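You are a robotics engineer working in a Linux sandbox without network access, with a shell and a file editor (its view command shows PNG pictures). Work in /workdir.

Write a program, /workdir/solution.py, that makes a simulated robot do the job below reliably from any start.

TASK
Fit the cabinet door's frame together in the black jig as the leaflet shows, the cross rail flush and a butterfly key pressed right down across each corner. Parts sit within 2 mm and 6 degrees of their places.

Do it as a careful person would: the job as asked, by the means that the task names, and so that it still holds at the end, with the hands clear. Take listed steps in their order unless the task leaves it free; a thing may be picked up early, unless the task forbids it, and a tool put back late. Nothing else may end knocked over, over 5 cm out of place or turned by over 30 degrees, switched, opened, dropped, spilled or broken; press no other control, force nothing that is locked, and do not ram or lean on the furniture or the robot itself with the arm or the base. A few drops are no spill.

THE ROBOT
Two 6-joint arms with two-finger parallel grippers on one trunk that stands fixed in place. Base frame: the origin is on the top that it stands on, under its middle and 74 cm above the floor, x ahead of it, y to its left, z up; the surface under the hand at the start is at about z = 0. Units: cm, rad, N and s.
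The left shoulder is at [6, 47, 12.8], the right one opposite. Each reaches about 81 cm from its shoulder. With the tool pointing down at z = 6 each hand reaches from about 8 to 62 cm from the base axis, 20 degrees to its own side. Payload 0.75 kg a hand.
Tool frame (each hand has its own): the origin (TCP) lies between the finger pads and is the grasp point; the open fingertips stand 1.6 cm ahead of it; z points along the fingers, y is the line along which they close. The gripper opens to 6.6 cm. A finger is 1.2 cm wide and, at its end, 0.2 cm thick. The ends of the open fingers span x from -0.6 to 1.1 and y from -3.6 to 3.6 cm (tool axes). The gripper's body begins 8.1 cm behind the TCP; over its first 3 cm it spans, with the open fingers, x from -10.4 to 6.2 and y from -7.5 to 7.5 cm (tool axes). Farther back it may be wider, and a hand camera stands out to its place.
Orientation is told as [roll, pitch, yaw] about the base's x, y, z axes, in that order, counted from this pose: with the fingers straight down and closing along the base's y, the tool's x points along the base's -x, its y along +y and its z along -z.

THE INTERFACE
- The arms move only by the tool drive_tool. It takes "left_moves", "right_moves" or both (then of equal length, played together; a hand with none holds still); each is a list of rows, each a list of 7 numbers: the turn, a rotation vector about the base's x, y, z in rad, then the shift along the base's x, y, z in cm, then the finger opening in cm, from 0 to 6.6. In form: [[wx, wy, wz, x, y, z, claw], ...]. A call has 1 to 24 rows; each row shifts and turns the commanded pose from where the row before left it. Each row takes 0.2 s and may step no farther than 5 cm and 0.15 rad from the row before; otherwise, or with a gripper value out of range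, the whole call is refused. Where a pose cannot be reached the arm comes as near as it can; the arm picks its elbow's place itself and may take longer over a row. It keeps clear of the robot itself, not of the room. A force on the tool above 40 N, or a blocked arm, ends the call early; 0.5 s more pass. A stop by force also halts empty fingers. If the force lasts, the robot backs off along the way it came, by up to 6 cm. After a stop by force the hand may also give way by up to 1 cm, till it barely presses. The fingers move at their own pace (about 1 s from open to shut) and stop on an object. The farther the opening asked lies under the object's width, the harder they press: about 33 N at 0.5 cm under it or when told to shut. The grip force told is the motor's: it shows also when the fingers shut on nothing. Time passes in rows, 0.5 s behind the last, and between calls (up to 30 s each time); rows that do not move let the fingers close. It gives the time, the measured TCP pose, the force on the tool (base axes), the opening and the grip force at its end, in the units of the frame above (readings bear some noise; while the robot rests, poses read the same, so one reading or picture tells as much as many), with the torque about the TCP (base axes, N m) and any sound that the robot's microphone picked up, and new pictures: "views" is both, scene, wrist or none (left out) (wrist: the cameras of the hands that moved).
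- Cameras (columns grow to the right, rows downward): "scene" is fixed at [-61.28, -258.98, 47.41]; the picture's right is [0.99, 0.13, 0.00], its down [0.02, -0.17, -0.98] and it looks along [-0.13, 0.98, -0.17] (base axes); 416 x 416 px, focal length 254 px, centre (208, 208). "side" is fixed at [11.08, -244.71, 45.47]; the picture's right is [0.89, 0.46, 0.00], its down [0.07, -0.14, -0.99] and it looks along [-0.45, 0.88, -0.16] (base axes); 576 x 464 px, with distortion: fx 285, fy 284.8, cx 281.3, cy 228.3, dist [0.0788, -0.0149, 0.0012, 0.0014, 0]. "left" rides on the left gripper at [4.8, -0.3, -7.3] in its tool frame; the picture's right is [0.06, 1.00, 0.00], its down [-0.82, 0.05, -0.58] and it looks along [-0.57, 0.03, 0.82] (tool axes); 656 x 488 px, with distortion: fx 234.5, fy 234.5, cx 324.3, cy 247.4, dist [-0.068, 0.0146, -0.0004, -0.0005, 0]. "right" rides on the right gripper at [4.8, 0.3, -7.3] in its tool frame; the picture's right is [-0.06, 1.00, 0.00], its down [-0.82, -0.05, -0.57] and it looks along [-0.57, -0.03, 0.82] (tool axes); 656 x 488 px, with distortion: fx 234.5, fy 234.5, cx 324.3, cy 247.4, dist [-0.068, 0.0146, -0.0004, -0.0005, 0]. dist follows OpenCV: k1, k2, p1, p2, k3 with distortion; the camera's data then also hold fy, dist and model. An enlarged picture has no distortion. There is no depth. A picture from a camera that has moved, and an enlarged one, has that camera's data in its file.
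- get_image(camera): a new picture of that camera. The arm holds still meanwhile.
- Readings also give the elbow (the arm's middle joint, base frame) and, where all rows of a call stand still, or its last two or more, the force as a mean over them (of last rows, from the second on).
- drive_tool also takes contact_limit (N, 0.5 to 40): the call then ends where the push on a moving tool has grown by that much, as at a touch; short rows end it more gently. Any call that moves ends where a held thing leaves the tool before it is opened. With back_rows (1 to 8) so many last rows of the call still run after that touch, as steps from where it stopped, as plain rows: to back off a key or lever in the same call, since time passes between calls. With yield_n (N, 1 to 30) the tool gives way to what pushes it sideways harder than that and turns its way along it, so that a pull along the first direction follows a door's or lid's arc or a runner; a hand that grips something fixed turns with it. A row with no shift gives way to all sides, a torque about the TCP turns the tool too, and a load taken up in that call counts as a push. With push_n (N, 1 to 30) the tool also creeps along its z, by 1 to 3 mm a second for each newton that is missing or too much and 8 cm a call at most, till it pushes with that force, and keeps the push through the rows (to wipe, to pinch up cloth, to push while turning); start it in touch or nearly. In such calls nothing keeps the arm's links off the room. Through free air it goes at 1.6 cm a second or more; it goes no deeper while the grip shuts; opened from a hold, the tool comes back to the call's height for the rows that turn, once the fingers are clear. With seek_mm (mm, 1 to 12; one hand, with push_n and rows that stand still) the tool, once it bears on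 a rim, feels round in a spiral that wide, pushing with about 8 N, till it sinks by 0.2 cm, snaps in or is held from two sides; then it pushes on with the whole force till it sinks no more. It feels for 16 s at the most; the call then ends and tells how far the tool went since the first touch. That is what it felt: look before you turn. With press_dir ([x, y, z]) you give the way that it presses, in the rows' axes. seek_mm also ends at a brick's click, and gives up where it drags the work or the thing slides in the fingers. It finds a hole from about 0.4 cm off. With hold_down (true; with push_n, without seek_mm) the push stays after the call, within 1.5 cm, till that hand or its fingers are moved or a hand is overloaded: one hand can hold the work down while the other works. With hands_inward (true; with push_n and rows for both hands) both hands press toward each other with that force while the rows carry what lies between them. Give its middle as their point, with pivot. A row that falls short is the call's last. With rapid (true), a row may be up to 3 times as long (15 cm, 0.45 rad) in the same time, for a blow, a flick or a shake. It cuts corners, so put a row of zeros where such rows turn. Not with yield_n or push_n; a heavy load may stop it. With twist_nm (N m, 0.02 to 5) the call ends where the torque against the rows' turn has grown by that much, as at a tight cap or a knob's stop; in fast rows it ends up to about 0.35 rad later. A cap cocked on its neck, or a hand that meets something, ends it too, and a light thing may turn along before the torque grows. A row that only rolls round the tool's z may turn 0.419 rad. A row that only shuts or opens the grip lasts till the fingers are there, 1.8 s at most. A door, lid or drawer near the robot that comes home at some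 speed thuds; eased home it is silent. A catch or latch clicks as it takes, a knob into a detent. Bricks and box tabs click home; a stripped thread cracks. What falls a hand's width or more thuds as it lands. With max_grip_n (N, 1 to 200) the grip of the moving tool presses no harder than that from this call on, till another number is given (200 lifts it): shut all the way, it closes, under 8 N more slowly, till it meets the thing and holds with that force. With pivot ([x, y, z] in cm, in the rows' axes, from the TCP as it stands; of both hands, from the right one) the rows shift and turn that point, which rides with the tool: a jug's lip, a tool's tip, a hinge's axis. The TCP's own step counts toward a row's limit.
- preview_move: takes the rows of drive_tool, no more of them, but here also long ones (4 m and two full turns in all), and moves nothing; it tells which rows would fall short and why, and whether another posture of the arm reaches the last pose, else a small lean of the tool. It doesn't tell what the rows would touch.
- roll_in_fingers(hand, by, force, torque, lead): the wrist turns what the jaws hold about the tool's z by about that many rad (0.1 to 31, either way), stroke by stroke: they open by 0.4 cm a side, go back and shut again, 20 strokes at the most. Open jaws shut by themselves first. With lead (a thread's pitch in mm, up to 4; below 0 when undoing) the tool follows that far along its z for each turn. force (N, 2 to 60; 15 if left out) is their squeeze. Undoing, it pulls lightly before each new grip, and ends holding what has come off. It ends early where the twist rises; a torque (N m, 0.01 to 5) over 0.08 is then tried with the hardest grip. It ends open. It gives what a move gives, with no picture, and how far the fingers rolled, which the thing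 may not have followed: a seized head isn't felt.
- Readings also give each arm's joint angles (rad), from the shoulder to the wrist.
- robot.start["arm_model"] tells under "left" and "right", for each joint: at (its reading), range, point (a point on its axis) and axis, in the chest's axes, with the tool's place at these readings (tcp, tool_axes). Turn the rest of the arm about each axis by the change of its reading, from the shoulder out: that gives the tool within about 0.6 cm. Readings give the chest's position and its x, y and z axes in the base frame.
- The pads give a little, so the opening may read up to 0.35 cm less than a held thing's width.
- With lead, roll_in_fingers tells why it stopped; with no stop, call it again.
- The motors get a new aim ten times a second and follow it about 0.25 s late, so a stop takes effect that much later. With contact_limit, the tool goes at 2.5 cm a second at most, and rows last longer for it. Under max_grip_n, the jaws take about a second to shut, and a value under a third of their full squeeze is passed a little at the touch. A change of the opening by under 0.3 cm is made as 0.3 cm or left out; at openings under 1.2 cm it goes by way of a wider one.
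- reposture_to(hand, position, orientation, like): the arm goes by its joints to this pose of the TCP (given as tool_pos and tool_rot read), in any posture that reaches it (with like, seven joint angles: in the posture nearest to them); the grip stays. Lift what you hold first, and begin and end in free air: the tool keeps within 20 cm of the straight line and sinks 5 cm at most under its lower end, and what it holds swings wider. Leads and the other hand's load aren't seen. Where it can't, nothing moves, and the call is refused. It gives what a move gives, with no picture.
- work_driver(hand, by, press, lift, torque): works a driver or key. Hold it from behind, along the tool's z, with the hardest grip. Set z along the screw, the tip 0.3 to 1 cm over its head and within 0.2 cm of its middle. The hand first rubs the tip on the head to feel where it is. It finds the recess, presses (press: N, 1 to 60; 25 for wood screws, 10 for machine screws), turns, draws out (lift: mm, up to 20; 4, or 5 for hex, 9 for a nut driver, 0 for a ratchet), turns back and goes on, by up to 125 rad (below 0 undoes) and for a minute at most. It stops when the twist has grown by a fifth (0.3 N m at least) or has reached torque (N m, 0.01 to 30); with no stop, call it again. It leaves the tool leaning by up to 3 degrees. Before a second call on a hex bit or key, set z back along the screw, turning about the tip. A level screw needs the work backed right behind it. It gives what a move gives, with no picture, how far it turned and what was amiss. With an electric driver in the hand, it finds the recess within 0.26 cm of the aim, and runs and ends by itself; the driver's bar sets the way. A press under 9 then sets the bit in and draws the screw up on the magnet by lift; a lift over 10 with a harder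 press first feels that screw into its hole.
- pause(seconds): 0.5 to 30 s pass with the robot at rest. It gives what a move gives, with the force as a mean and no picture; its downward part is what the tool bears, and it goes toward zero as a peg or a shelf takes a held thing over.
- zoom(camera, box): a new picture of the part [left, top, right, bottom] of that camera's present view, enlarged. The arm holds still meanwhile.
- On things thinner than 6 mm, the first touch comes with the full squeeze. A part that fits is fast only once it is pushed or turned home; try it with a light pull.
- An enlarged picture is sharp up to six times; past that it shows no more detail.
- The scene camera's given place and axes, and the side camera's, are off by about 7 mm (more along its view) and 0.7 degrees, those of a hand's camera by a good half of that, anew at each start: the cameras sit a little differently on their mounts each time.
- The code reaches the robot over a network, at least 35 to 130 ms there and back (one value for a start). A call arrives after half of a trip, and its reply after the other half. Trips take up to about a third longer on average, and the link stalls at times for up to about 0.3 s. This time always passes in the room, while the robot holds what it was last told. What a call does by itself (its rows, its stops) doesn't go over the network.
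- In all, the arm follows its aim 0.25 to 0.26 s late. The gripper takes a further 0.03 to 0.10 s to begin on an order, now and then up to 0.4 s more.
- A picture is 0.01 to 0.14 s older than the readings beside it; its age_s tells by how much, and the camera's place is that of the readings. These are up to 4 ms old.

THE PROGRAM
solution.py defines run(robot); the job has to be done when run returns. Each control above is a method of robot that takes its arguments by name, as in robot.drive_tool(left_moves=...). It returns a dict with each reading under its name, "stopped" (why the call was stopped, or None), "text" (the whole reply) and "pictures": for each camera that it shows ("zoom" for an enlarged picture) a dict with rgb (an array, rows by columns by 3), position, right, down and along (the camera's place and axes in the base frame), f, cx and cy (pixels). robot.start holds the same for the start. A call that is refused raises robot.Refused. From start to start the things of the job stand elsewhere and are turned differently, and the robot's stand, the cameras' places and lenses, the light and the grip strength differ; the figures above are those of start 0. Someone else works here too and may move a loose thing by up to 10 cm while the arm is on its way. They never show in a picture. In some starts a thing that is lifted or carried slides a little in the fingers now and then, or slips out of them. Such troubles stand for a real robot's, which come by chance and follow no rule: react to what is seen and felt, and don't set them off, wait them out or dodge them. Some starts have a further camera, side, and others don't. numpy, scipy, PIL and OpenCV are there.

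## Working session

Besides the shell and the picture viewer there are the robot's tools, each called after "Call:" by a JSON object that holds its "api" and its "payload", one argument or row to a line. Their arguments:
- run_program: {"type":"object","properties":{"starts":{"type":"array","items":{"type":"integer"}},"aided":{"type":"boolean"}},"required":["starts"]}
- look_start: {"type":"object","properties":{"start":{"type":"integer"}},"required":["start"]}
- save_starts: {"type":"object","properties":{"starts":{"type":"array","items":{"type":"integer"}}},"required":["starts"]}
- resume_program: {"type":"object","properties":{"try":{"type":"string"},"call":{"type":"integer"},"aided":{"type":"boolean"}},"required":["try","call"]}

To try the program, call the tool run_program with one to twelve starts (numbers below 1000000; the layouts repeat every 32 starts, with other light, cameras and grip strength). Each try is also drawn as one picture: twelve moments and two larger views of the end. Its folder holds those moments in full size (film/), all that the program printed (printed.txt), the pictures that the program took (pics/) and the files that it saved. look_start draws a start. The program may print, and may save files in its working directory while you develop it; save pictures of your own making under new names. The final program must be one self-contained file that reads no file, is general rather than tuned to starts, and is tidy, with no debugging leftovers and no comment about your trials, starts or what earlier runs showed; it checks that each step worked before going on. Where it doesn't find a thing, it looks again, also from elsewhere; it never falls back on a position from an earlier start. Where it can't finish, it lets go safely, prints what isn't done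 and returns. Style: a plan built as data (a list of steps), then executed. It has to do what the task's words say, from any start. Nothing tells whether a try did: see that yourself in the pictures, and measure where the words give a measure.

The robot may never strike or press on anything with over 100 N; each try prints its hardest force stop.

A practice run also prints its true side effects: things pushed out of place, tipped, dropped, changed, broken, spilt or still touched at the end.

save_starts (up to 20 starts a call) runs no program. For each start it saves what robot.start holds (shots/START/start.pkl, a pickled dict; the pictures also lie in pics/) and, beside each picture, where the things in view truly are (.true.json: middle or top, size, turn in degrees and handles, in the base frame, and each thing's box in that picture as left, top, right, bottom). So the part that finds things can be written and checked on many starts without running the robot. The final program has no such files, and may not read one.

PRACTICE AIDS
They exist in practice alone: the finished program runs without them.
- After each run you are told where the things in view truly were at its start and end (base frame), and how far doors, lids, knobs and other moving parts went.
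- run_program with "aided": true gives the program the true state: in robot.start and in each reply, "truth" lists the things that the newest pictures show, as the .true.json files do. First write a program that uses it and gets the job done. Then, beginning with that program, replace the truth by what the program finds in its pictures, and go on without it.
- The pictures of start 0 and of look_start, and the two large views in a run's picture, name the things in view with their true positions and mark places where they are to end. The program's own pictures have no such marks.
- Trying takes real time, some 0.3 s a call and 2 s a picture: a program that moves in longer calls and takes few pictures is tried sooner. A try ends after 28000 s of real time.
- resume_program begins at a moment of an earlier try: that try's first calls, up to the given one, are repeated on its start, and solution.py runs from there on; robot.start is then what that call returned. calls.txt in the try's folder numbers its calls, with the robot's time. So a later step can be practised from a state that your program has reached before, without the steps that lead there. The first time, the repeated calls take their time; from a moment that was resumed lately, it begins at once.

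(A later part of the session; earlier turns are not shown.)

```bash
cd /workdir && ls && wc -l src/*.py && cat src/a_geometry.py
```

```text
build.sh
dev
pics
runs
shots
solution.py
src
start0
tmp
  276 src/a_geometry.py
  146 src/b_finding.py
  154 src/b_vision.py
  280 src/c_arm.py
  259 src/d_job.py
  114 src/debug.py
  241 src/e_fitting.py
   51 src/f_plan.py
 1521 total
"""Fit a cabinet door's frame together in its jig.

The jig's frame serves as the world: its origin is the middle of the jig's floor, x runs along the
door's short sides and y along its long rails. Lengths are in cm, angles in rad.

Both arms are first calibrated on the jig through their hand cameras. The parts are found in a top
view made of those cameras' pictures, and measured by fitting their edges.
"""
import contextlib
import itertools
from dataclasses import dataclass

import cv2
import numpy as np
from numpy.linalg import inv, norm
from scipy.optimize import least_squares
from scipy.spatial import ConvexHull
from scipy.spatial.transform import Rotation

UP = np.array([0.0, 0.0, 1.0])


class Trouble(Exception):
    """A step went wrong."""


class NoWay(Trouble):
    """An arm has not moved, for want of a way."""


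# ---------------------------------------------------------------------------------------- poses

def pose(position=(0, 0, 0), turn=(0, 0, 0)):
    """4 x 4 pose from a position and a rotation vector, or a stack of poses from stacks."""
    position, turn = np.broadcast_arrays(np.array(position, float), np.array(turn, float))
    result = np.zeros(position.shape[:-1] + (4, 4))
    turns = Rotation.from_rotvec(turn.reshape(-1, 3).copy()).as_matrix()
    result[..., :3, :3] = turns.reshape(position.shape + (3,))
    result[..., :3, 3] = position
    result[..., 3, 3] = 1
    return result


def level(x, y, z, yaw):
    return pose((x, y, z), UP * yaw)


def raised(frame, height):
    return pose(np.multiply.outer(height, UP)) @ frame


def rotvec(matrix):
    turns = Rotation.from_matrix(matrix[..., :3, :3].reshape(-1, 3, 3)).as_rotvec()
    return turns.reshape(matrix.shape[:-2] + (3,))


def twist(vector):
    return pose(vector[..., :3], vector[..., 3:])


def untwist(frame):
    return np.concatenate([frame[..., :3, 3], rotvec(frame)], -1)


def step_between(start, end):
    """Shift and turn from start to end, both along the axes in which the poses are given."""
    turn = rotvec(end[..., :3, :3] @ start[..., :3, :3].swapaxes(-1, -2))
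    return np.concatenate([end[..., :3, 3] - start[..., :3, 3], turn], -1)


def apply(frame, points):
    return np.asarray(points) @ frame[..., :3, :3].swapaxes(-1, -2) + frame[..., None, :3, 3]


def unit(vectors):
    return vectors / np.maximum(norm(vectors, axis=-1, keepdims=True), 1e-9)


def dot(a, b):
    return (a * b).sum(-1)


def wrap(angle):
    return (angle + np.pi) % (2 * np.pi) - np.pi


def yaw_of(frame):
    return np.arctan2(-frame[..., 0, 1], frame[..., 1, 1])


def tilt_of(frame):
    return np.arccos(np.clip(frame[..., 2, 2], -1, 1))


DOWN = pose(turn=(0, np.pi, 0))


# --------------------------------------------------------------------------------------- shapes

def block(corners):
    """A convex body as its bounding planes."""
    return np.unique(ConvexHull(corners).equations.round(6), axis=0)


def box(xs, ys, zs):
    return list(itertools.product(xs, ys, zs))


def lattice(*ranges):
    """Points that fill a box."""
    return box(*(np.linspace(low, high, int((high - low) / 3) + 2) for low, high in ranges))


def octagon(radius):
    angles = np.arange(8) * np.pi / 4
    return radius * np.c_[np.cos(angles), np.sin(angles)]


def upright(outline, bottom, top):
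    return block([(*corner, z) for corner in outline for z in (bottom, top)])


def rectangle(xs, ys):
    return np.array([(xs[0], ys[0]), (xs[1], ys[0]), (xs[1], ys[1]), (xs[0], ys[1])])


def mirrored(outline):
    """Complete the half of an outline that has x > 0."""
    outline = np.array(outline, float)
    return np.vstack([outline, outline[::-1] * (-1, 1)])


def ring(outline, z):
    """The corners of an outline, anticlockwise at height z, and the normals of its sides."""
    corners = np.c_[outline, np.full(len(outline), z)]
    if np.cross(corners, np.roll(corners, -1, 0))[:, 2].sum() < 0:
        corners = corners[::-1]
    ends = np.roll(corners, -1, 0)
    return corners, ends, np.cross(unit(ends - corners), UP)


class Shape:
    """Upright prisms (foot outline, top outline, height), kept as points along their edges, each
    with the normals of its two faces, and as convex blocks that hide and obstruct things."""

    def __init__(self, prisms, bevel, spacing, pale, blocks=None):
        edges = []
        for foot, top, height in prisms:
            edges += [(a, b, n, UP) for a, b, n in zip(*ring(top, height))]
            corners, ends, normals = ring(foot, 0) if len(foot) else ((), (), np.zeros((0, 3)))
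            for a, b, n, before in zip(corners, ends, normals, np.roll(normals, 1, 0)):
                edges.append((a, b, n, -UP))
                if np.cross(before, n)[2] > 0.6:
                    edges.append((a, a + height * UP, n, before))
        samples = []
        for a, b, first, second in edges:
            count = int(norm(b - a) / spacing)
            for share in np.arange(1, count) / count:
                samples.append((a + share * (b - a), unit(b - a), first, second))
        self.points, self.along, self.first, self.second = np.array(samples).swapaxes(0, 1)
        self.on_top = self.second[:, 2] > 0.5
        self.tops = [np.array(top, float) for _, top, _ in prisms]
        self.height = max(height for _, _, height in prisms)
        self.bevel, self.pale = bevel, pale
        self.blocks = blocks or [upright(top, 0, height) for _, top, height in prisms]

    def edges_from(self, eye):
        """Where the rounded edges appear from eye, the way across them, which of them stand out,
        and which have the top, being better lit, paler than what lies beyond."""
        sight = unit(eye - self.points)
        first, second = dot(self.first, sight), dot(self.second, sight)
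        across = unit(np.cross(self.along, sight))
        middle = self.first + self.second
        outward = across * np.sign(dot(across, middle))[:, None]
        bulge = np.where(((first > 0) & (second > 0))[:, None], unit(middle), outward)
        core = self.points - self.bevel * middle / (1 + dot(self.first, self.second))[:, None]
        off_top = np.where(dot(across, self.first) < 0, -1, 1)[:, None]
        return (core + self.bevel * bulge, across * off_top, np.maximum(first, second) > 0.25,
                self.on_top & (self.pale | (first > 0.1)))


THICKNESS, WIDTH, POCKET_FLOOR = 1.8, 4.0, 0.6
KEY_INSET = 2.2  # of a key's middle from the door's edges
DOOR_X, DOOR_Y = 19.0, 26.0
TABLE_Z = -1.5


def mitred_shape(length, socket):
    """A rail or side along x with its outer edge at -y and half a key pocket in each mitre."""
    half = WIDTH / 2
    tip, heel = (length / 2, -half), (length / 2 - WIDTH, half)
    along, inward = unit(np.array([-1.0, 1.0])), unit(np.array([-1.0, -1.0]))
    pocket = [tip + (KEY_INSET * np.sqrt(2) + a) * along + b * inward
              for a, b in ((-0.49, 0), (-0.905, 1.535), (0.905, 1.535), (0.49, 0))]
    dovetail = [(0.855, half), (1.355, half - 2.01)] if socket else []
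    top = mirrored([tip, *pocket, heel, *dovetail])
    return Shape([(mirrored([tip, heel]), top, THICKNESS)], 0.05, 0.2, True)


def cross_shape():
    top = mirrored([(5.45, -1.29), (5.45, -0.78), (7.45, -1.29),
                    (7.45, 1.29), (5.45, 0.78), (5.45, 1.29)])
    return Shape([((), top, THICKNESS)], 0.04, 0.12, False)


def key_shape():
    outline = [(1.5, -0.84), (1.5, 0.84), (0, 0.425), (-1.5, 0.84), (-1.5, -0.84), (0, -0.425)]
    return Shape([(outline, outline, 2.0)], 0.03, 0.12, False)


def jig_shape():
    """Four corner stops and four square stops on a board."""
    corner = np.array([(9.55, 13.05), (5.31, 13.05), (5.31, 14.83),
                       (11.33, 14.83), (11.33, 8.81), (9.55, 8.81)])
    square = rectangle((3.08, 5.48), (6.58, 8.98))
    solids = [box((5.31, 11.33), (13.05, 14.83), (0, 1.0)),
              box((9.55, 11.33), (8.81, 14.83), (0, 1.0)),
              box((3.08, 5.48), (6.58, 8.98), (0, 0.8))]
    prisms, blocks = [], [block(box((-11.35, 11.35), (-14.85, 14.85), (TABLE_Z, 0)))]
    for signs in itertools.product((1, -1), repeat=2):
        prisms += [(corner * signs, corner * signs, 1.0), (square * signs, square * signs, 0.8)]
        blocks += [block(np.multiply(solid, (*signs, 1))) for solid in solids]
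    return Shape(prisms, 0.12, 0.3, True, blocks)


JIG = jig_shape()
OVER_JIG = upright(rectangle((-11.35, 11.35), (-14.85, 14.85)), TABLE_Z, 5)
TABLE = upright(rectangle((-200, 200), (-200, 200)), -20, TABLE_Z)


def placed_blocks(blocks, frame):
    return [planes @ inv(frame) for planes in blocks]


def gaps_to(blocks, points):
    """For each block, a lower bound on each point's distance from it; below 0 inside."""
    gaps = [(points @ planes[:, :3].T + planes[:, 3]).max(-1) for planes in blocks]
    return np.reshape(gaps, (len(blocks), *points.shape[:-1]))


def gap_to(blocks, points):
    return gaps_to(blocks, points).min(0, initial=np.inf)


def hidden_by(blocks, points, eye):
    """Which points have a block between them and the eye."""
    hidden = np.zeros(len(points), bool)
    for planes in blocks:
        here = points @ planes[:, :3].T + planes[:, 3]
        there = planes[:, :3] @ eye + planes[:, 3]
        crossing = here / np.where(here == there, 1e-9, here - there)
        enters = np.where(here > 0, np.where(there > 0, 2, crossing), 0).max(1)
        leaves = np.where((here <= 0) & (there > 0), crossing, 1).min(1)
        hidden |= (enters < leaves) & (leaves * norm(eye - points, axis=1) > 0.15)
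    return hidden


def finger_corners(opening, side, margin=0.0):
    """One finger, in the tool's frame."""
    inner = opening / 2 - margin
    tip = box((-0.2 - margin, 0.9 + margin), (inner, opening / 2 + 0.2 + margin), [1.6 + margin])
    root = box((-1.4 - margin, 3.65 + margin), (inner, opening / 2 + 2.0 + margin), [-7.3])
    return np.array(tip + root) * (1, side, 1)


TIP = np.array([0.35, 0, 1.6])
PALM = [*lattice((-2.5, 4), (-7.5, 7.5), (-11, -7.5)), *lattice((-10.4, 6.2), (-2.2, 2.2), (-13, -7.2)),
        *lattice((-4, 4), (-4, 4), (-24, -16))]


def hand_points(opening):
    """Points all over the hand, in the tool's frame."""
    fingers = np.array([finger_corners(opening, side) for side in (1, -1)])
    tips, roots = fingers[:, :4].reshape(-1, 3), fingers[:, 4:].reshape(-1, 3)
    shares = (0, 0.07, 0.15, 0.25, 0.4, 0.6, 0.8)
    return np.vstack([PALM] + [tips + share * (roots - tips) for share in shares])
```

```bash
cd /workdir && cat src/c_arm.py
```

```text
# ------------------------------------------------------------------------------------------ arm

OPEN = 6.6
REACH = 45  # at which the shoulder's sag and friction are given; they grow with it
SAG = np.array([0, -0.018, -0.013, 0, 0, 0])  # a joint's lag under the arm's weight
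SAG_GAIN = np.array([0.6, 0.9, 0.4, 0.4, 0.3, 0.4])
FRICTION = np.array([0.004, 0.011, 0.009, 0.002, 0.002, 0.002])  # a joint's lag behind its aim
MOST_TRIM = np.array([0.3, 0.3, 0, 0, 0, 0.03])  # by which the wrist is aimed past its goal
# Spread of the calibration: base shift and turn, joint offsets, camera shift and turn.
CALIBRATION_SPREAD = np.array([5, 5, 2, 0.003, 0.003, 0.3, 0.001, 0.02, 0.02, 0.07, 0.07, 0.07,
                               0.4, 0.4, 0.6, 0.01, 0.01, 0.01])
AMPLE_PLAY, LEAST_PLAY = 0.07, 0.02  # to a joint's limit: where the arm works, and on its way


def wrist_of(tool):
    return tool[..., :3, 3] - 20 * tool[..., :3, 2]


class Arm:
    """One arm: its kinematics, its calibration against the jig, and its moves."""

    def __init__(self, robot, side):
        self.robot, self.side = robot, side
        start, used = robot.start, [0, 1, 3, 4, 5, 6]
        model, chest = start["arm_model"][side], np.array(start["chest position"])
        self.zero, self.limits = np.array(model["at"])[used], np.array(model["range"])[used]
        self.axes = unit(np.array(model["axis"])[used])
        self.sense = np.sign(self.axes[0, 2])
        self.pivots = np.array(model["point"])[used] + chest
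        self.tool_at_zero = pose(model["tcp"] + chest, rotvec(np.transpose(model["tool_axes"])))
        self.joints, self.opening = self.zero, OPEN
        self.read(start)
        self.aim, self.sag = self.joints, SAG.copy()
        self.trim, self.pushed = np.zeros(6), 0.0
        self.mount = inv(self.chain(self.joints)[0]) @ camera_pose(start["pictures"][side])
        self.base, self.calibration, self.sightings = np.eye(4), np.zeros(18), []
        self.mishaps = []  # poses of the tool at which something went wrong

    # Kinematics

    def chain(self, joints):
        """The tool's pose in the base frame as the robot reads it, and its Jacobian."""
        turns = pose(turn=self.axes * (joints - self.zero)[..., None])
        turns[..., :3, 3] = self.pivots - dot(turns[..., :3, :3], self.pivots[:, None])
        links = np.stack(list(itertools.accumulate(np.moveaxis(turns, -3, 0), np.matmul)), -3)
        axes = dot(links[..., :3, :3], self.axes[:, None])
        pivots = dot(links[..., :3, :3], self.pivots[:, None]) + links[..., :3, 3]
        tool = links[..., -1, :, :] @ self.tool_at_zero
        jacobian = np.concatenate([np.cross(axes, tool[..., None, :3, 3] - pivots), axes], -1)
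        return tool, jacobian.swapaxes(-1, -2)

    def joints_for(self, target, joints):
        """Invert the chain, starting from the joints given."""
        for _ in range(25):
            tool, jacobian = self.chain(joints)
            flipped = jacobian.swapaxes(-1, -2)
            change = np.linalg.solve(flipped @ jacobian + 1e-6 * np.eye(6),
                                     flipped @ step_between(tool, target)[..., None])[..., 0]
            joints = joints + change / np.maximum(1, abs(change).max(-1, keepdims=True) / 0.3)
            if abs(change).max() < 1e-6:
                break
        return joints

    def tool(self, joints=None, calibration=None):
        """The tool's true pose in the world."""
        joints = self.joints if joints is None else joints
        calibration = self.calibration if calibration is None else calibration
        return self.base @ twist(calibration[:6]) @ self.chain(joints + calibration[6:12])[0]

    def camera(self, joints, calibration=None):
        calibration = self.calibration if calibration is None else calibration
        return self.tool(joints, calibration) @ self.mount @ twist(calibration[12:])

    @property
    def origin(self):
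        """The base frame in the world."""
        return self.base @ twist(self.calibration[:6])

    @property
    def shoulder(self):
        return apply(self.origin, self.pivots[1])[0]

    def solve(self, goals):
        """Joints for true poses of the tool, and the play that they leave to their limits."""
        targets = inv(self.origin) @ goals
        wrist = wrist_of(targets) - self.pivots[1]
        bearing = np.arctan2(wrist[..., 1], wrist[..., 0])
        seed = np.zeros(bearing.shape + (6,)) + (0, 0.3, 1.5, 0, 1.3, 0)
        seed[..., 0], seed[..., 5] = self.sense * bearing, self.sense * wrap(bearing - yaw_of(targets))
        joints = self.joints_for(targets, seed)
        reached = norm(step_between(self.chain(joints)[0], targets), axis=-1) < 0.01
        joints = joints - self.calibration[6:12]
        play = np.minimum(joints - self.limits[:, 0], self.limits[:, 1] - joints).min(-1)
        play = np.min([play, (joints[..., 2] - 0.4) / 3, (joints[..., 4] - 0.1) / 2], axis=0)
        return joints, np.where(reached, play, -1)

    def learn(self, view, seen):
        """Recalibrate, given where the jig appears in a view. Like postures count the most."""
        covariance = inv(seen.information + np.diag([0.1] * 3 + [30] * 3))
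        self.sightings.append((view.joints, inv(seen.frame) @ view.camera, covariance))
        joints, cameras, covariances = map(np.array, zip(*self.sightings))
        doubt = 0.01 + 0.05 * np.minimum(norm(joints - view.joints, axis=1), 1)
        floor = np.diag([1, 1, 1] + [0.003] * 3) * doubt[:, None, None] ** 2
        weights = inv(np.linalg.cholesky(covariances + floor))

        def misfit(calibration):
            errors = untwist(self.camera(joints, calibration) @ inv(cameras))
            return np.r_[dot(weights, errors[:, None]).ravel(), calibration / CALIBRATION_SPREAD]

        self.calibration = least_squares(misfit, self.calibration, x_scale=CALIBRATION_SPREAD,
                                         loss="soft_l1", f_scale=3).x
        view.refresh()

    # Readings and pictures

    def read(self, reply):
        turn = Rotation.from_euler("xyz", reply[self.side + "_tool_rot"]).as_rotvec()
        self.joints = self.joints_for(pose(reply[self.side + "_tool_pos"], turn) @ DOWN,
                                      np.array(reply[self.side + "_joint angles"])[[0, 1, 3, 4, 5, 6]])
        self.width = reply[self.side + "_grip_width"]

    def look(self):
        view = View(self, self.robot.get_image(camera=self.side)["pictures"][self.side])
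        self.joints = view.joints
        return view

    def zoom(self, view, points):
        """An enlarged picture of the part of a view that holds the points."""
        size = np.array(view.image.shape[1::-1])
        pixels = np.clip(view.project(points), 0, size)
        half = np.maximum(np.ptp(pixels, axis=0) / 2 + 10, size / 10)
        middle = np.clip((pixels.min(0) + pixels.max(0)) / 2, half, size - half)
        corners = np.clip([middle - half, middle + half], 0, size).astype(int)
        reply = self.robot.zoom(camera=self.side, box=corners.ravel().tolist())
        return View(self, reply["pictures"]["zoom"])

    # Moves

    def drive(self, aims, **options):
        """Lead the joints' aims through a list."""
        tools = self.chain(np.vstack([self.aim, aims]))[0]
        rows = []
        for step in step_between(tools[:-1], tools[1:]):
            count = int(max(norm(step[:3]) / 4.5, norm(step[3:]) / 0.14)) + 1
            rows += [[*map(float, np.roll(step, 3) / count), float(self.opening)]] * count
        for first in range(0, len(rows), 24):
            moves = {self.side + "_moves": rows[first:first + 24]}
            reply = self.robot.drive_tool(**moves, **options)
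            self.read(reply)
            if reply["stopped"] or "out of reach" in reply["text"]:
                self.aim = self.joints
                raise Trouble(f"the {self.side} arm was stopped ({reply['stopped']})")
        self.aim = aims[-1]

    def take_command(self):
        """Give the arm a pose outright, so that the aim which rows count from is known."""
        goal = raised(self.chain(self.joints)[0], 1)
        angles = Rotation.from_matrix((goal @ DOWN)[:3, :3]).as_euler("xyz")
        self.read(self.robot.reposture_to(hand=self.side, position=goal[:3, 3].tolist(),
                                          orientation=angles.tolist(),
                                          like=np.insert(self.joints, 2, 0).tolist()))
        self.aim = self.joints_for(goal, self.joints)

    def follow(self, path):
        """Go through free air along a list of joint values, leading each joint by its sag and its
        friction. Where the joints end up tells more about the sag."""
        trail = np.vstack([self.joints, path])
        lead = np.tanh(np.diff(trail, axis=0) / 0.002)
        burden = np.ones(path.shape)
        burden[:, 1] = abs(self.chain(path)[1][:, 2, 1]) / REACH
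        aims = path + burden * (self.sag + FRICTION * lead)
        self.drive([*aims, aims[-1]])
        self.trim, self.pushed = np.zeros(6), 0.0
        way = np.round(lead[-1]) * ((self.joints - trail[-2]) * lead[-1] > 0.001)
        lag = (self.aim - self.joints) / burden[-1] - self.sag
        self.sag += SAG_GAIN * (lag - np.where(way, way * FRICTION, np.clip(lag, -FRICTION, FRICTION)))

    def creep(self, miss, sink, wiggle=None):
        """A small step: down by sink, and sideways to make up for a miss. That is left to the
        wrist, which hardly sticks. A wiggle goes from there to either side and back. The way
        down that the tool fails to make adds up in pushed: it bears on something."""
        jacobian, height = self.chain(self.joints + self.calibration[6:12])[1], self.tool()[2, 3]

        def by_wrist(step):
            wanted = (*step[:2] @ self.origin[:2, :2], step[5])
            return np.r_[0, 0, 0, np.linalg.solve(jacobian[[0, 1, 5], 3:], wanted)]

        self.trim = np.clip(self.trim + 0.5 * miss, -MOST_TRIM, MOST_TRIM)
        aim = np.r_[self.aim[:3], (self.joints + self.sag)[3:]] + by_wrist(miss + self.trim)
        aim += np.linalg.solve(jacobian, (0, 0, -sink - jacobian[2] @ (aim - self.aim), 0, 0, 0))
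        if wiggle is None:
            self.drive([aim, aim])
        else:
            swings = (0.5, 1, 1, 0.5, 0, -0.5, -1, -1, -0.5, 0, 0)
            self.drive(aim + np.outer(swings, by_wrist(wiggle)))
        self.pushed = max(0, self.pushed + sink + self.tool()[2, 3] - height)

    def miss(self, goal, held):
        """The step that takes a frame which rides on the tool to a goal."""
        return step_between(self.tool() @ held, goal)

    def close_in(self, goal, held):
        """Come down most of the way to a goal below, which sets the sticky joints going."""
        for share in (0.7, 0.5):
            above = -self.miss(goal, held)[2]
            if above > 0.6:
                self.follow(self.solve(raised(goal, share * above) @ inv(held))[0][None])

    def lower(self, goal, held, within, lever):
        """Creep down to a goal, or to a touch just above it, and on until it is met sideways, also
        at a lever's distance."""
        for _ in range(14):
            miss = self.miss(goal, held)
            down = -miss[2] < (0.12 if self.pushed < 1.3 else 0.5)
            if down and np.hypot(norm(miss[:2]), lever * miss[5]) < within:
                break
            if self.pushed > 2.4:
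                raise Trouble(f"something is under the {self.side} hand")
            self.creep(miss, 0 if down else min(-0.7 * miss[2], 0.4))

    def line(self, start, goal, pull=0.0):
        """Poses from start to goal that swing the wrist about the shoulder, drawn in by pull."""
        turned = np.diff(self.solve(np.array([start, goal]))[0], axis=0)[0] * self.sense
        wrists = wrist_of(np.array([start, goal])) - self.shoulder
        radii, bearings = np.hypot(*wrists.T[:2]), np.arctan2(wrists[:, 1], wrists[:, 0])
        swing, spin = turned[0], turned[0] - turned[5]
        swing += wrap(bearings[1] - bearings[0] - swing)
        spin += wrap(yaw_of(goal) - yaw_of(start) - spin)
        lean = rotvec(level(0, 0, 0, -spin) @ goal @ inv(start))
        length = norm([swing * radii.mean(), np.ptp(radii) + 2 * abs(pull), np.ptp(wrists[:, 2])])
        count = int(max(length / 2.5, (abs(spin) + norm(lean)) / 0.1)) + 2
        share = np.arange(1, count + 1) / count
        share -= np.sin(2 * np.pi * share) / (4 * np.pi)
        radius = np.interp(share, (0, 1), radii) - pull * np.sin(np.pi * share)
        bearing = bearings[0] + swing * share
        frames = pose(turn=np.outer(share * spin, UP)) @ pose(turn=np.outer(share, lean)) @ start
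        wrists = self.shoulder + radius[:, None] * np.c_[np.cos(bearing), np.sin(bearing), 0 * share]
        frames[:, :3, 3] += wrists - wrist_of(frames)
        frames[:, 2, 3] = np.interp(share, (0, 1), (start[2, 3], goal[2, 3]))
        return frames

    def route(self, start, goal, points, obstacles, lowest):
        """Joints along a way that keeps points of the tool's frame off the obstacles, and between
        its ends above the height lowest, or None."""
        ends = np.array([start, goal])
        margins = np.minimum(0.8, gaps_to(obstacles, apply(ends, points)).min((1, 2)) - 0.1)
        bottoms = apply(ends, points)[..., 2].min(1)
        for height, pull in itertools.product((lowest, 4, 10, 20), (0, 6, -6, 12, -12, 20)):
            stations = [start, *raised(ends, np.maximum(height - bottoms, 0)), goal]
            legs = [self.line(a, b, p) for a, b, p in zip(stations, stations[1:], (0, pull, 0))
                    if p or not np.allclose(a, b)]
            frames = np.vstack(legs or [[goal]])
            if all(gaps_to(obstacles, apply(frames, points)).min((1, 2)) > margins):
                path, play = self.solve(frames)
                if play[len(play) // 4:].min() > 0 and play.min() > -0.5 and play[-1] > LEAST_PLAY:
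                    return path
        return None

    def lift(self, height):
        """Go straight up, or down."""
        steps = int(abs(height) / 1.2) + 1
        goals = raised(self.tool(), np.linspace(0, height, steps + 1)[1:])
        self.follow(self.solve(goals)[0])

    def grip(self, opening):
        self.opening = opening
        self.drive([self.aim] * 2)

    def viewpoint(self, target, distance, turn, lean):
        """A pose, turned from straight down, that shows target. It leans outwards by lean, or more
        where the arm's reach demands it."""
        axis = np.cross(unit((target - self.shoulder) * (1, 1, 0)), UP)
        leans = pose(target, np.outer(np.arange(lean, 1.1, 0.1), axis))
        goals = leans @ pose(turn=turn) @ DOWN @ pose((-2, 0, -distance))
        reached = self.solve(goals)[1] > AMPLE_PLAY
        if not reached.any():
            raise Trouble(f"the {self.side} arm finds no place to look from")
        return goals[reached.argmax()]
```

```bash
cd /workdir && cat src/d_job.py src/f_plan.py
```

```text
# ------------------------------------------------------------------------------------- the bench

# The room that the robot keeps its arms out of, in the base frame: around its post and shoulders.
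ROBOT_BLOCKS = [block(box((-13, 4), (-8, 8), (0, 100)))] + [
    upright(octagon(radius) + (6, y), 0, height)
    for y in (47, -47) for radius, height in ((13, 3), (11.5, 24))]
LEANS = (0, 0.15, -0.15, 0.3, -0.3, 0.45, -0.45, 0.6, -0.6)
HOVER = 4.2  # of the lowest point of hand or load, while the camera measures


@dataclass(eq=False)
class Slot:
    name: str
    kind: Kind
    frame: np.ndarray
    sits_in: tuple = ()  # the slots whose parts hold it, if the jig doesn't

    @property
    def places(self):
        return [self.frame @ level(0, 0, 0, turn) for turn in self.kind.turns]

    def has_at(self, frame):
        """Whether a part of its kind is in place at frame, as far as a camera can tell."""
        points = self.kind.shape.points
        errors = apply(frame, points) - apply(np.array(self.places), points)
        return (np.maximum(norm(errors[..., :2], axis=2), abs(errors[..., 2])).max(1) < 0.32).any()


def grasps_of(kind):
    """Poses of the tool in a part's frame, and what speaks against each."""
    spot, flip, lean = np.array(box(kind.grip_spots, (0, np.pi), LEANS)).T
    tips = pose(np.c_[spot, 0 * spot, kind.grip_height + 0.55 * abs(np.sin(lean))],
                np.outer(kind.grip_yaw + flip, UP))
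    grasps = tips @ pose(turn=np.outer(lean, (0, 1, 0))) @ DOWN @ pose(-TIP)
    return grasps, 0.2 * abs(spot)


class Bench:
    """The arms, and what is known of the things on the table."""

    def __init__(self, robot):
        self.arms = [Arm(robot, side) for side in ("left", "right")]
        self.working = list(self.arms)
        self.fixed, self.loose, self.fitted = [], [], {}
        self.handled, self.surveys = None, 0

    def part_blocks(self, but=None):
        parts = [part for part in (*self.loose, *self.fitted.values()) if part is not but]
        return [planes for part in parts for planes in part.blocks]

    def obstacles(self, arm, but=None):
        return [*placed_blocks(ROBOT_BLOCKS, arm.origin), *self.fixed, *self.part_blocks(but)]

    # Getting about

    def travel(self, arm, goal, load=None):
        """Take a hand to a pose, with the other arm out of the way. load is in the tool's frame."""
        for other in [other for other in self.working if other is not arm]:
            self.park(other)
        self.working = [arm]
        self.go(arm, goal, load)

    def go(self, arm, goal, load=None):
        points = np.vstack([hand_points(arm.opening), *([load.points[::6]] if load else [])])
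        path = arm.route(arm.tool(), goal, points, self.obstacles(arm), 4 if load else 9)
        if path is None:
            raise NoWay(f"the {arm.side} arm finds no way")
        arm.follow(path)

    def park(self, arm):
        outwards = level(0, 0, 0, 0.8 * np.sign(arm.pivots[1, 1]))
        self.go(arm, arm.origin @ pose(arm.pivots[1]) @ outwards @ pose((27, 0, 19)) @ DOWN)
        self.working = [other for other in self.working if other is not arm]

    def look_at(self, arm, target, distance, turn=(0, 0, 0), lean=0):
        self.travel(arm, arm.viewpoint(np.array(target, float), distance, turn, lean))
        return arm.look()

    # Getting to know the table

    def find_jig(self):
        arm = self.arms[0]
        for y in (0, -22, 22):
            target = np.array([32, y, 2.3])
            for _ in range(3):
                score, jig = spot_jig(self.look_at(arm, target, 30), target)
                if score < 0.42:
                    break
                if norm(jig[:2, 3] - target[:2]) < 10:
                    for each in self.arms:
                        each.base = inv(jig)
                    self.fixed = [TABLE, *JIG.blocks]
                    return
                target[:2] = jig[:2, 3]
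        raise Trouble("the jig is not to be seen")

    def calibrate(self, arm):
        for distance, turn in ((29, (0, 0, 0)), (22, (-0.25, 0, 0.7)), (24, (0, 0, 1.5)),
                               (16, (0, 0, 0)), (22, (0.25, 0, -0.7)), (24, (0, 0, -1.5))):
            view = self.look_at(arm, (-1, 0, 1), distance, turn)
            guess = np.eye(4) if arm.sightings else spot_jig(view, JIG.height * UP)[1]
            seen = fit(JIG, guess, [view], (3, 3, 3, 0.1, 0.1, 0.1),
                       (2.5, 1.8, 1.2, 0.8, 0.5, 0.3, 0.2, 0.1))
            if seen.score > 0.5:
                arm.learn(view, seen)
        if len(arm.sightings) < 4:
            raise Trouble(f"the {arm.side} hand's camera does not make out the jig")

    def pair_of_views(self, arm, target, distance, yaw):
        """A steep view and a slanting one. Where they show the jig, it recalibrates the arm."""
        views = []
        for lean in (0, 0.8):
            views.append(self.look_at(arm, target, distance, (0, 0, yaw), lean))
            seen = fit(JIG, np.eye(4), views[-1:], (0.3, 0.3, 0.3, 0.01, 0.01, 0.01),
                       (0.8, 0.5, 0.3, 0.2, 0.1), self.part_blocks())
            if seen.score > 0.6 and seen.count > 100:
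                arm.learn(views[-1], seen)
        return views

    def survey(self):
        """Find the loose parts, each time from other angles."""
        views, yaw = [], (0, 0.6, -0.6)[self.surveys % 3]
        self.surveys += 1
        for arm in self.arms:
            if len(arm.sightings) < 4:
                self.calibrate(arm)
            for x, y in ((49, 8), (29, 8), (10, 12), (10, 28), (29, 33), (49, 33), (49, 60), (29, 60),
                         (10, 66)):
                target = apply(arm.origin, (x, y * np.sign(arm.pivots[1, 1]), 0))[0]
                turn = (0, 0.3, 0) if x < 15 else (0, 0, yaw)
                views.append(self.look_at(arm, target, 31, turn))
        corners = apply(self.arms[0].origin, box((-4, 70), (-78, 60), [0]))
        top = TopView(views, corners.min(0), corners.max(0))
        self.fixed = [TABLE, *JIG.blocks, *top.tall_things()]
        self.loose = []
        self.note(top.flat_parts([OVER_JIG, *self.fixed]))
        if self.handled:
            self.search(self.handled.kind, self.handled.frame[:3, 3], yaw)
        for kind in KINDS:
            if sum(part.kind is kind for part in self.loose) < self.wanted(kind):
                self.search(kind, np.zeros(3), yaw + 0.3)

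    def search(self, kind, spot, yaw):
        """Look closely around a spot, for parts that lie tilted or on top of something."""
        arm = min(self.arms, key=lambda arm: norm(arm.shoulder - spot))
        views = self.pair_of_views(arm, (spot[0] - 2, spot[1], 1), 24, yaw)
        known = [*self.fitted.values(), *(part for part in self.loose if part.kind is not kind)]
        self.note(TopView(views[:1], spot - 24, spot + 24).fallen_parts(kind, views, known))

    def note(self, found):
        """Take in newly found parts, which come before those known already."""
        parts = distinct([*self.fitted.values(), *found, *self.loose])
        parts = [part for part in parts if part not in self.fitted.values()]
        self.loose = [part for kind in KINDS
                      for part in [part for part in parts if part.kind is kind][:self.wanted(kind)]]

    def wanted(self, kind):
        return kind.count - sum(slot.kind is kind for slot in self.fitted)

    # Choosing

    def grasp_costs(self, arm, grasps, frame, opening, but=None):
        """What speaks against each grasp of a part that lies at frame; infinite if it can't be."""
        tools = raised(frame @ grasps, np.array([[0], [HOVER - frame[2, 3]]]))
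        play, points = arm.solve(tools)[1].min(0), apply(tools, hand_points(opening))
        # Heights are kept more surely than places, so room above a thing counts fivefold.
        things = [planes * np.where(planes[:, 2:3] > 0.9, 5, 1)
                  for planes in (*self.fixed, *self.part_blocks(but))]
        gap = gap_to(things, points).min((0, 2))
        intrusion = -gap_to(placed_blocks(ROBOT_BLOCKS, arm.origin), points).min((0, 2))
        costs = (4 * tilt_of(tools[0] @ DOWN) ** 2 + 10 * np.maximum(0.22 - play, 0)
                 + 3 * np.maximum(0.7 - gap, 0) + np.maximum(intrusion, 0))
        for mishap in arm.mishaps:
            costs += 2 * np.exp(-norm(step_between(tools[0], mishap) / (4, 4, 8, 0.3, 0.3, 0.3), axis=1))
        return np.where((play > AMPLE_PLAY) & (gap > 0.2) & (intrusion < 3), costs, np.inf)

    def best_move(self, part, goals):
        """The cheapest way for one hand to take a part to one of the poses."""
        kind, options = part.kind, []
        grasps, drawbacks = grasps_of(kind)
        for arm in self.arms:
            taking = drawbacks + self.grasp_costs(arm, grasps, part.frame, kind.span + 1.4, part)
            usable = np.isfinite(taking)
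            for goal in goals if usable.any() else ():
                released = raised(goal, kind.home - 0.1)
                costs = taking[usable] + self.grasp_costs(arm, grasps[usable], released, kind.span + 1, part)
                options += [(cost, arm, grasp, goal) for cost, grasp in zip(costs, grasps[usable])
                            if np.isfinite(cost)]
        for cost, arm, grasp, goal in sorted(options, key=lambda option: option[0])[:8]:
            points = np.vstack([hand_points(kind.span), apply(inv(grasp), kind.shape.points[::6])])
            ends = [raised(frame, HOVER - frame[2, 3]) @ grasp for frame in (part.frame, goal)]
            if arm.route(*ends, points, self.obstacles(arm, part), 4) is not None:
                return Move(cost, part, arm, grasp, goal)
        return Move(np.inf, part, None, None, None)

    def choose(self, slot):
        """The next move towards filling a slot: into it, or else to a spot within better reach.
        A part that lies on something else goes first."""
        parts = [part for part in self.loose if part.kind is slot.kind]
        parts = [part for part in parts if part.frame[2, 3] > TABLE_Z + 0.4] or parts
        if not parts:
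            raise Trouble(f"no {slot.kind.name} is to be seen")
        best = min((self.best_move(part, slot.places) for part in parts), key=lambda move: move.cost)
        if best.cost > 3.5:
            best = self.relay(best, slot)
        if best.arm is None:
            raise Trouble(f"no hand can take the {slot.kind.name} to its place")
        return best

    def free_spots(self, part, near):
        """Poses in which a part can lie clear on the table, in the order of their distance from
        the farthest of the points near."""
        arm = self.arms[0]
        obstacles = [planes for planes in self.obstacles(arm, part) if planes is not TABLE]
        spots = apply(arm.origin, box(np.arange(15, 51, 5), np.arange(-55, 56, 5), [0]))
        for spot in sorted(spots, key=lambda spot: norm(spot - near, axis=1).max()):
            for yaw in np.arange(4 * (3 - len(part.kind.turns))) * np.pi / 4:
                frame = level(*spot[:2], TABLE_Z, yaw)
                if gap_to(obstacles, Part(part.kind, frame).points).min() > 2:
                    yield frame

    def relay(self, best, slot):
        part = best.part
        for frame in itertools.islice(self.free_spots(part, [arm.shoulder for arm in self.arms]), 150):
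            first = self.best_move(part, [frame])
            if first.cost + 1 < best.cost:
                there, part.frame = part.frame, frame
                first.cost += 1 + self.best_move(part, slot.places).cost
                part.frame = there
                best = min(best, first, key=lambda move: move.cost)
            if best.cost < 2.5:
                break
        return best


@dataclass
class Move:
    cost: float
    part: Part
    arm: Arm
    grasp: np.ndarray
    goal: np.ndarray


KEY_X, KEY_Y = DOOR_X / 2 - KEY_INSET, DOOR_Y / 2 - KEY_INSET
FAR_RAIL = Slot("far rail", RAIL, level(7.5, 0, 0, np.pi / 2))
NEAR_RAIL = Slot("near rail", RAIL, level(-7.5, 0, 0, -np.pi / 2))
LEFT_SIDE = Slot("left side", SIDE, level(0, 11, 0, np.pi))
RIGHT_SIDE = Slot("right side", SIDE, level(0, -11, 0, 0))
SLOTS = [
    FAR_RAIL, NEAR_RAIL, LEFT_SIDE, RIGHT_SIDE,
    Slot("cross rail", CROSS, level(0, 0, 0, 0), (FAR_RAIL, NEAR_RAIL)),
    Slot("far left key", KEY, level(KEY_X, KEY_Y, POCKET_FLOOR, -np.pi / 4), (FAR_RAIL, LEFT_SIDE)),
    Slot("near left key", KEY, level(-KEY_X, KEY_Y, POCKET_FLOOR, np.pi / 4), (NEAR_RAIL, LEFT_SIDE)),
    Slot("far right key", KEY, level(KEY_X, -KEY_Y, POCKET_FLOOR, np.pi / 4), (FAR_RAIL, RIGHT_SIDE)),
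    Slot("near right key", KEY, level(-KEY_X, -KEY_Y, POCKET_FLOOR, -np.pi / 4), (NEAR_RAIL, RIGHT_SIDE)),
]


# ----------------------------------------------------------------------------------------- plan

@dataclass(eq=False)
class Step:
    name: str
    action: object  # a method of Joiner
    slot: Slot = None


FREE_HANDS = Step("free the hands", Joiner.free_hands)
SURVEY = Step("look over the table", Joiner.survey)
CLEAR_HANDS = Step("take the hands clear", Joiner.clear_hands)
PLAN = [
    FREE_HANDS,
    Step("find the jig", Joiner.find_jig),
    SURVEY,
    *(Step(f"fit the {slot.name}", Joiner.install, slot) for slot in SLOTS),
    Step("check the whole frame", Joiner.check_all),
    CLEAR_HANDS,
]
MOST_SETBACKS = 4  # in any one step


def run(robot):
    """Work through the plan. After a setback, free the hands, look again and carry on."""
    joiner, done, setbacks = Joiner(robot), set(), dict.fromkeys(PLAN, 0)

    def to_do():
        return [step for step in PLAN if step not in done and step.slot not in joiner.fitted]

    while to_do() and setbacks[to_do()[0]] < MOST_SETBACKS:
        step = to_do()[0]
        try:
            if step.slot:
                step.action(joiner, step.slot)
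            else:
                step.action(joiner)
                done.add(step)
        except (Trouble, robot.Refused) as trouble:
            print(f"Setback in '{step.name}': {trouble}")
            setbacks[step] += 1
            done -= {FREE_HANDS, SURVEY}
    if not to_do():
        print("The frame is fitted together.")
        return
    print("Not done:", "; ".join(step.name for step in to_do() if step not in (FREE_HANDS, SURVEY)))
    for step in (FREE_HANDS, CLEAR_HANDS):
        with contextlib.suppress(Trouble, robot.Refused):
            step.action(joiner)
```

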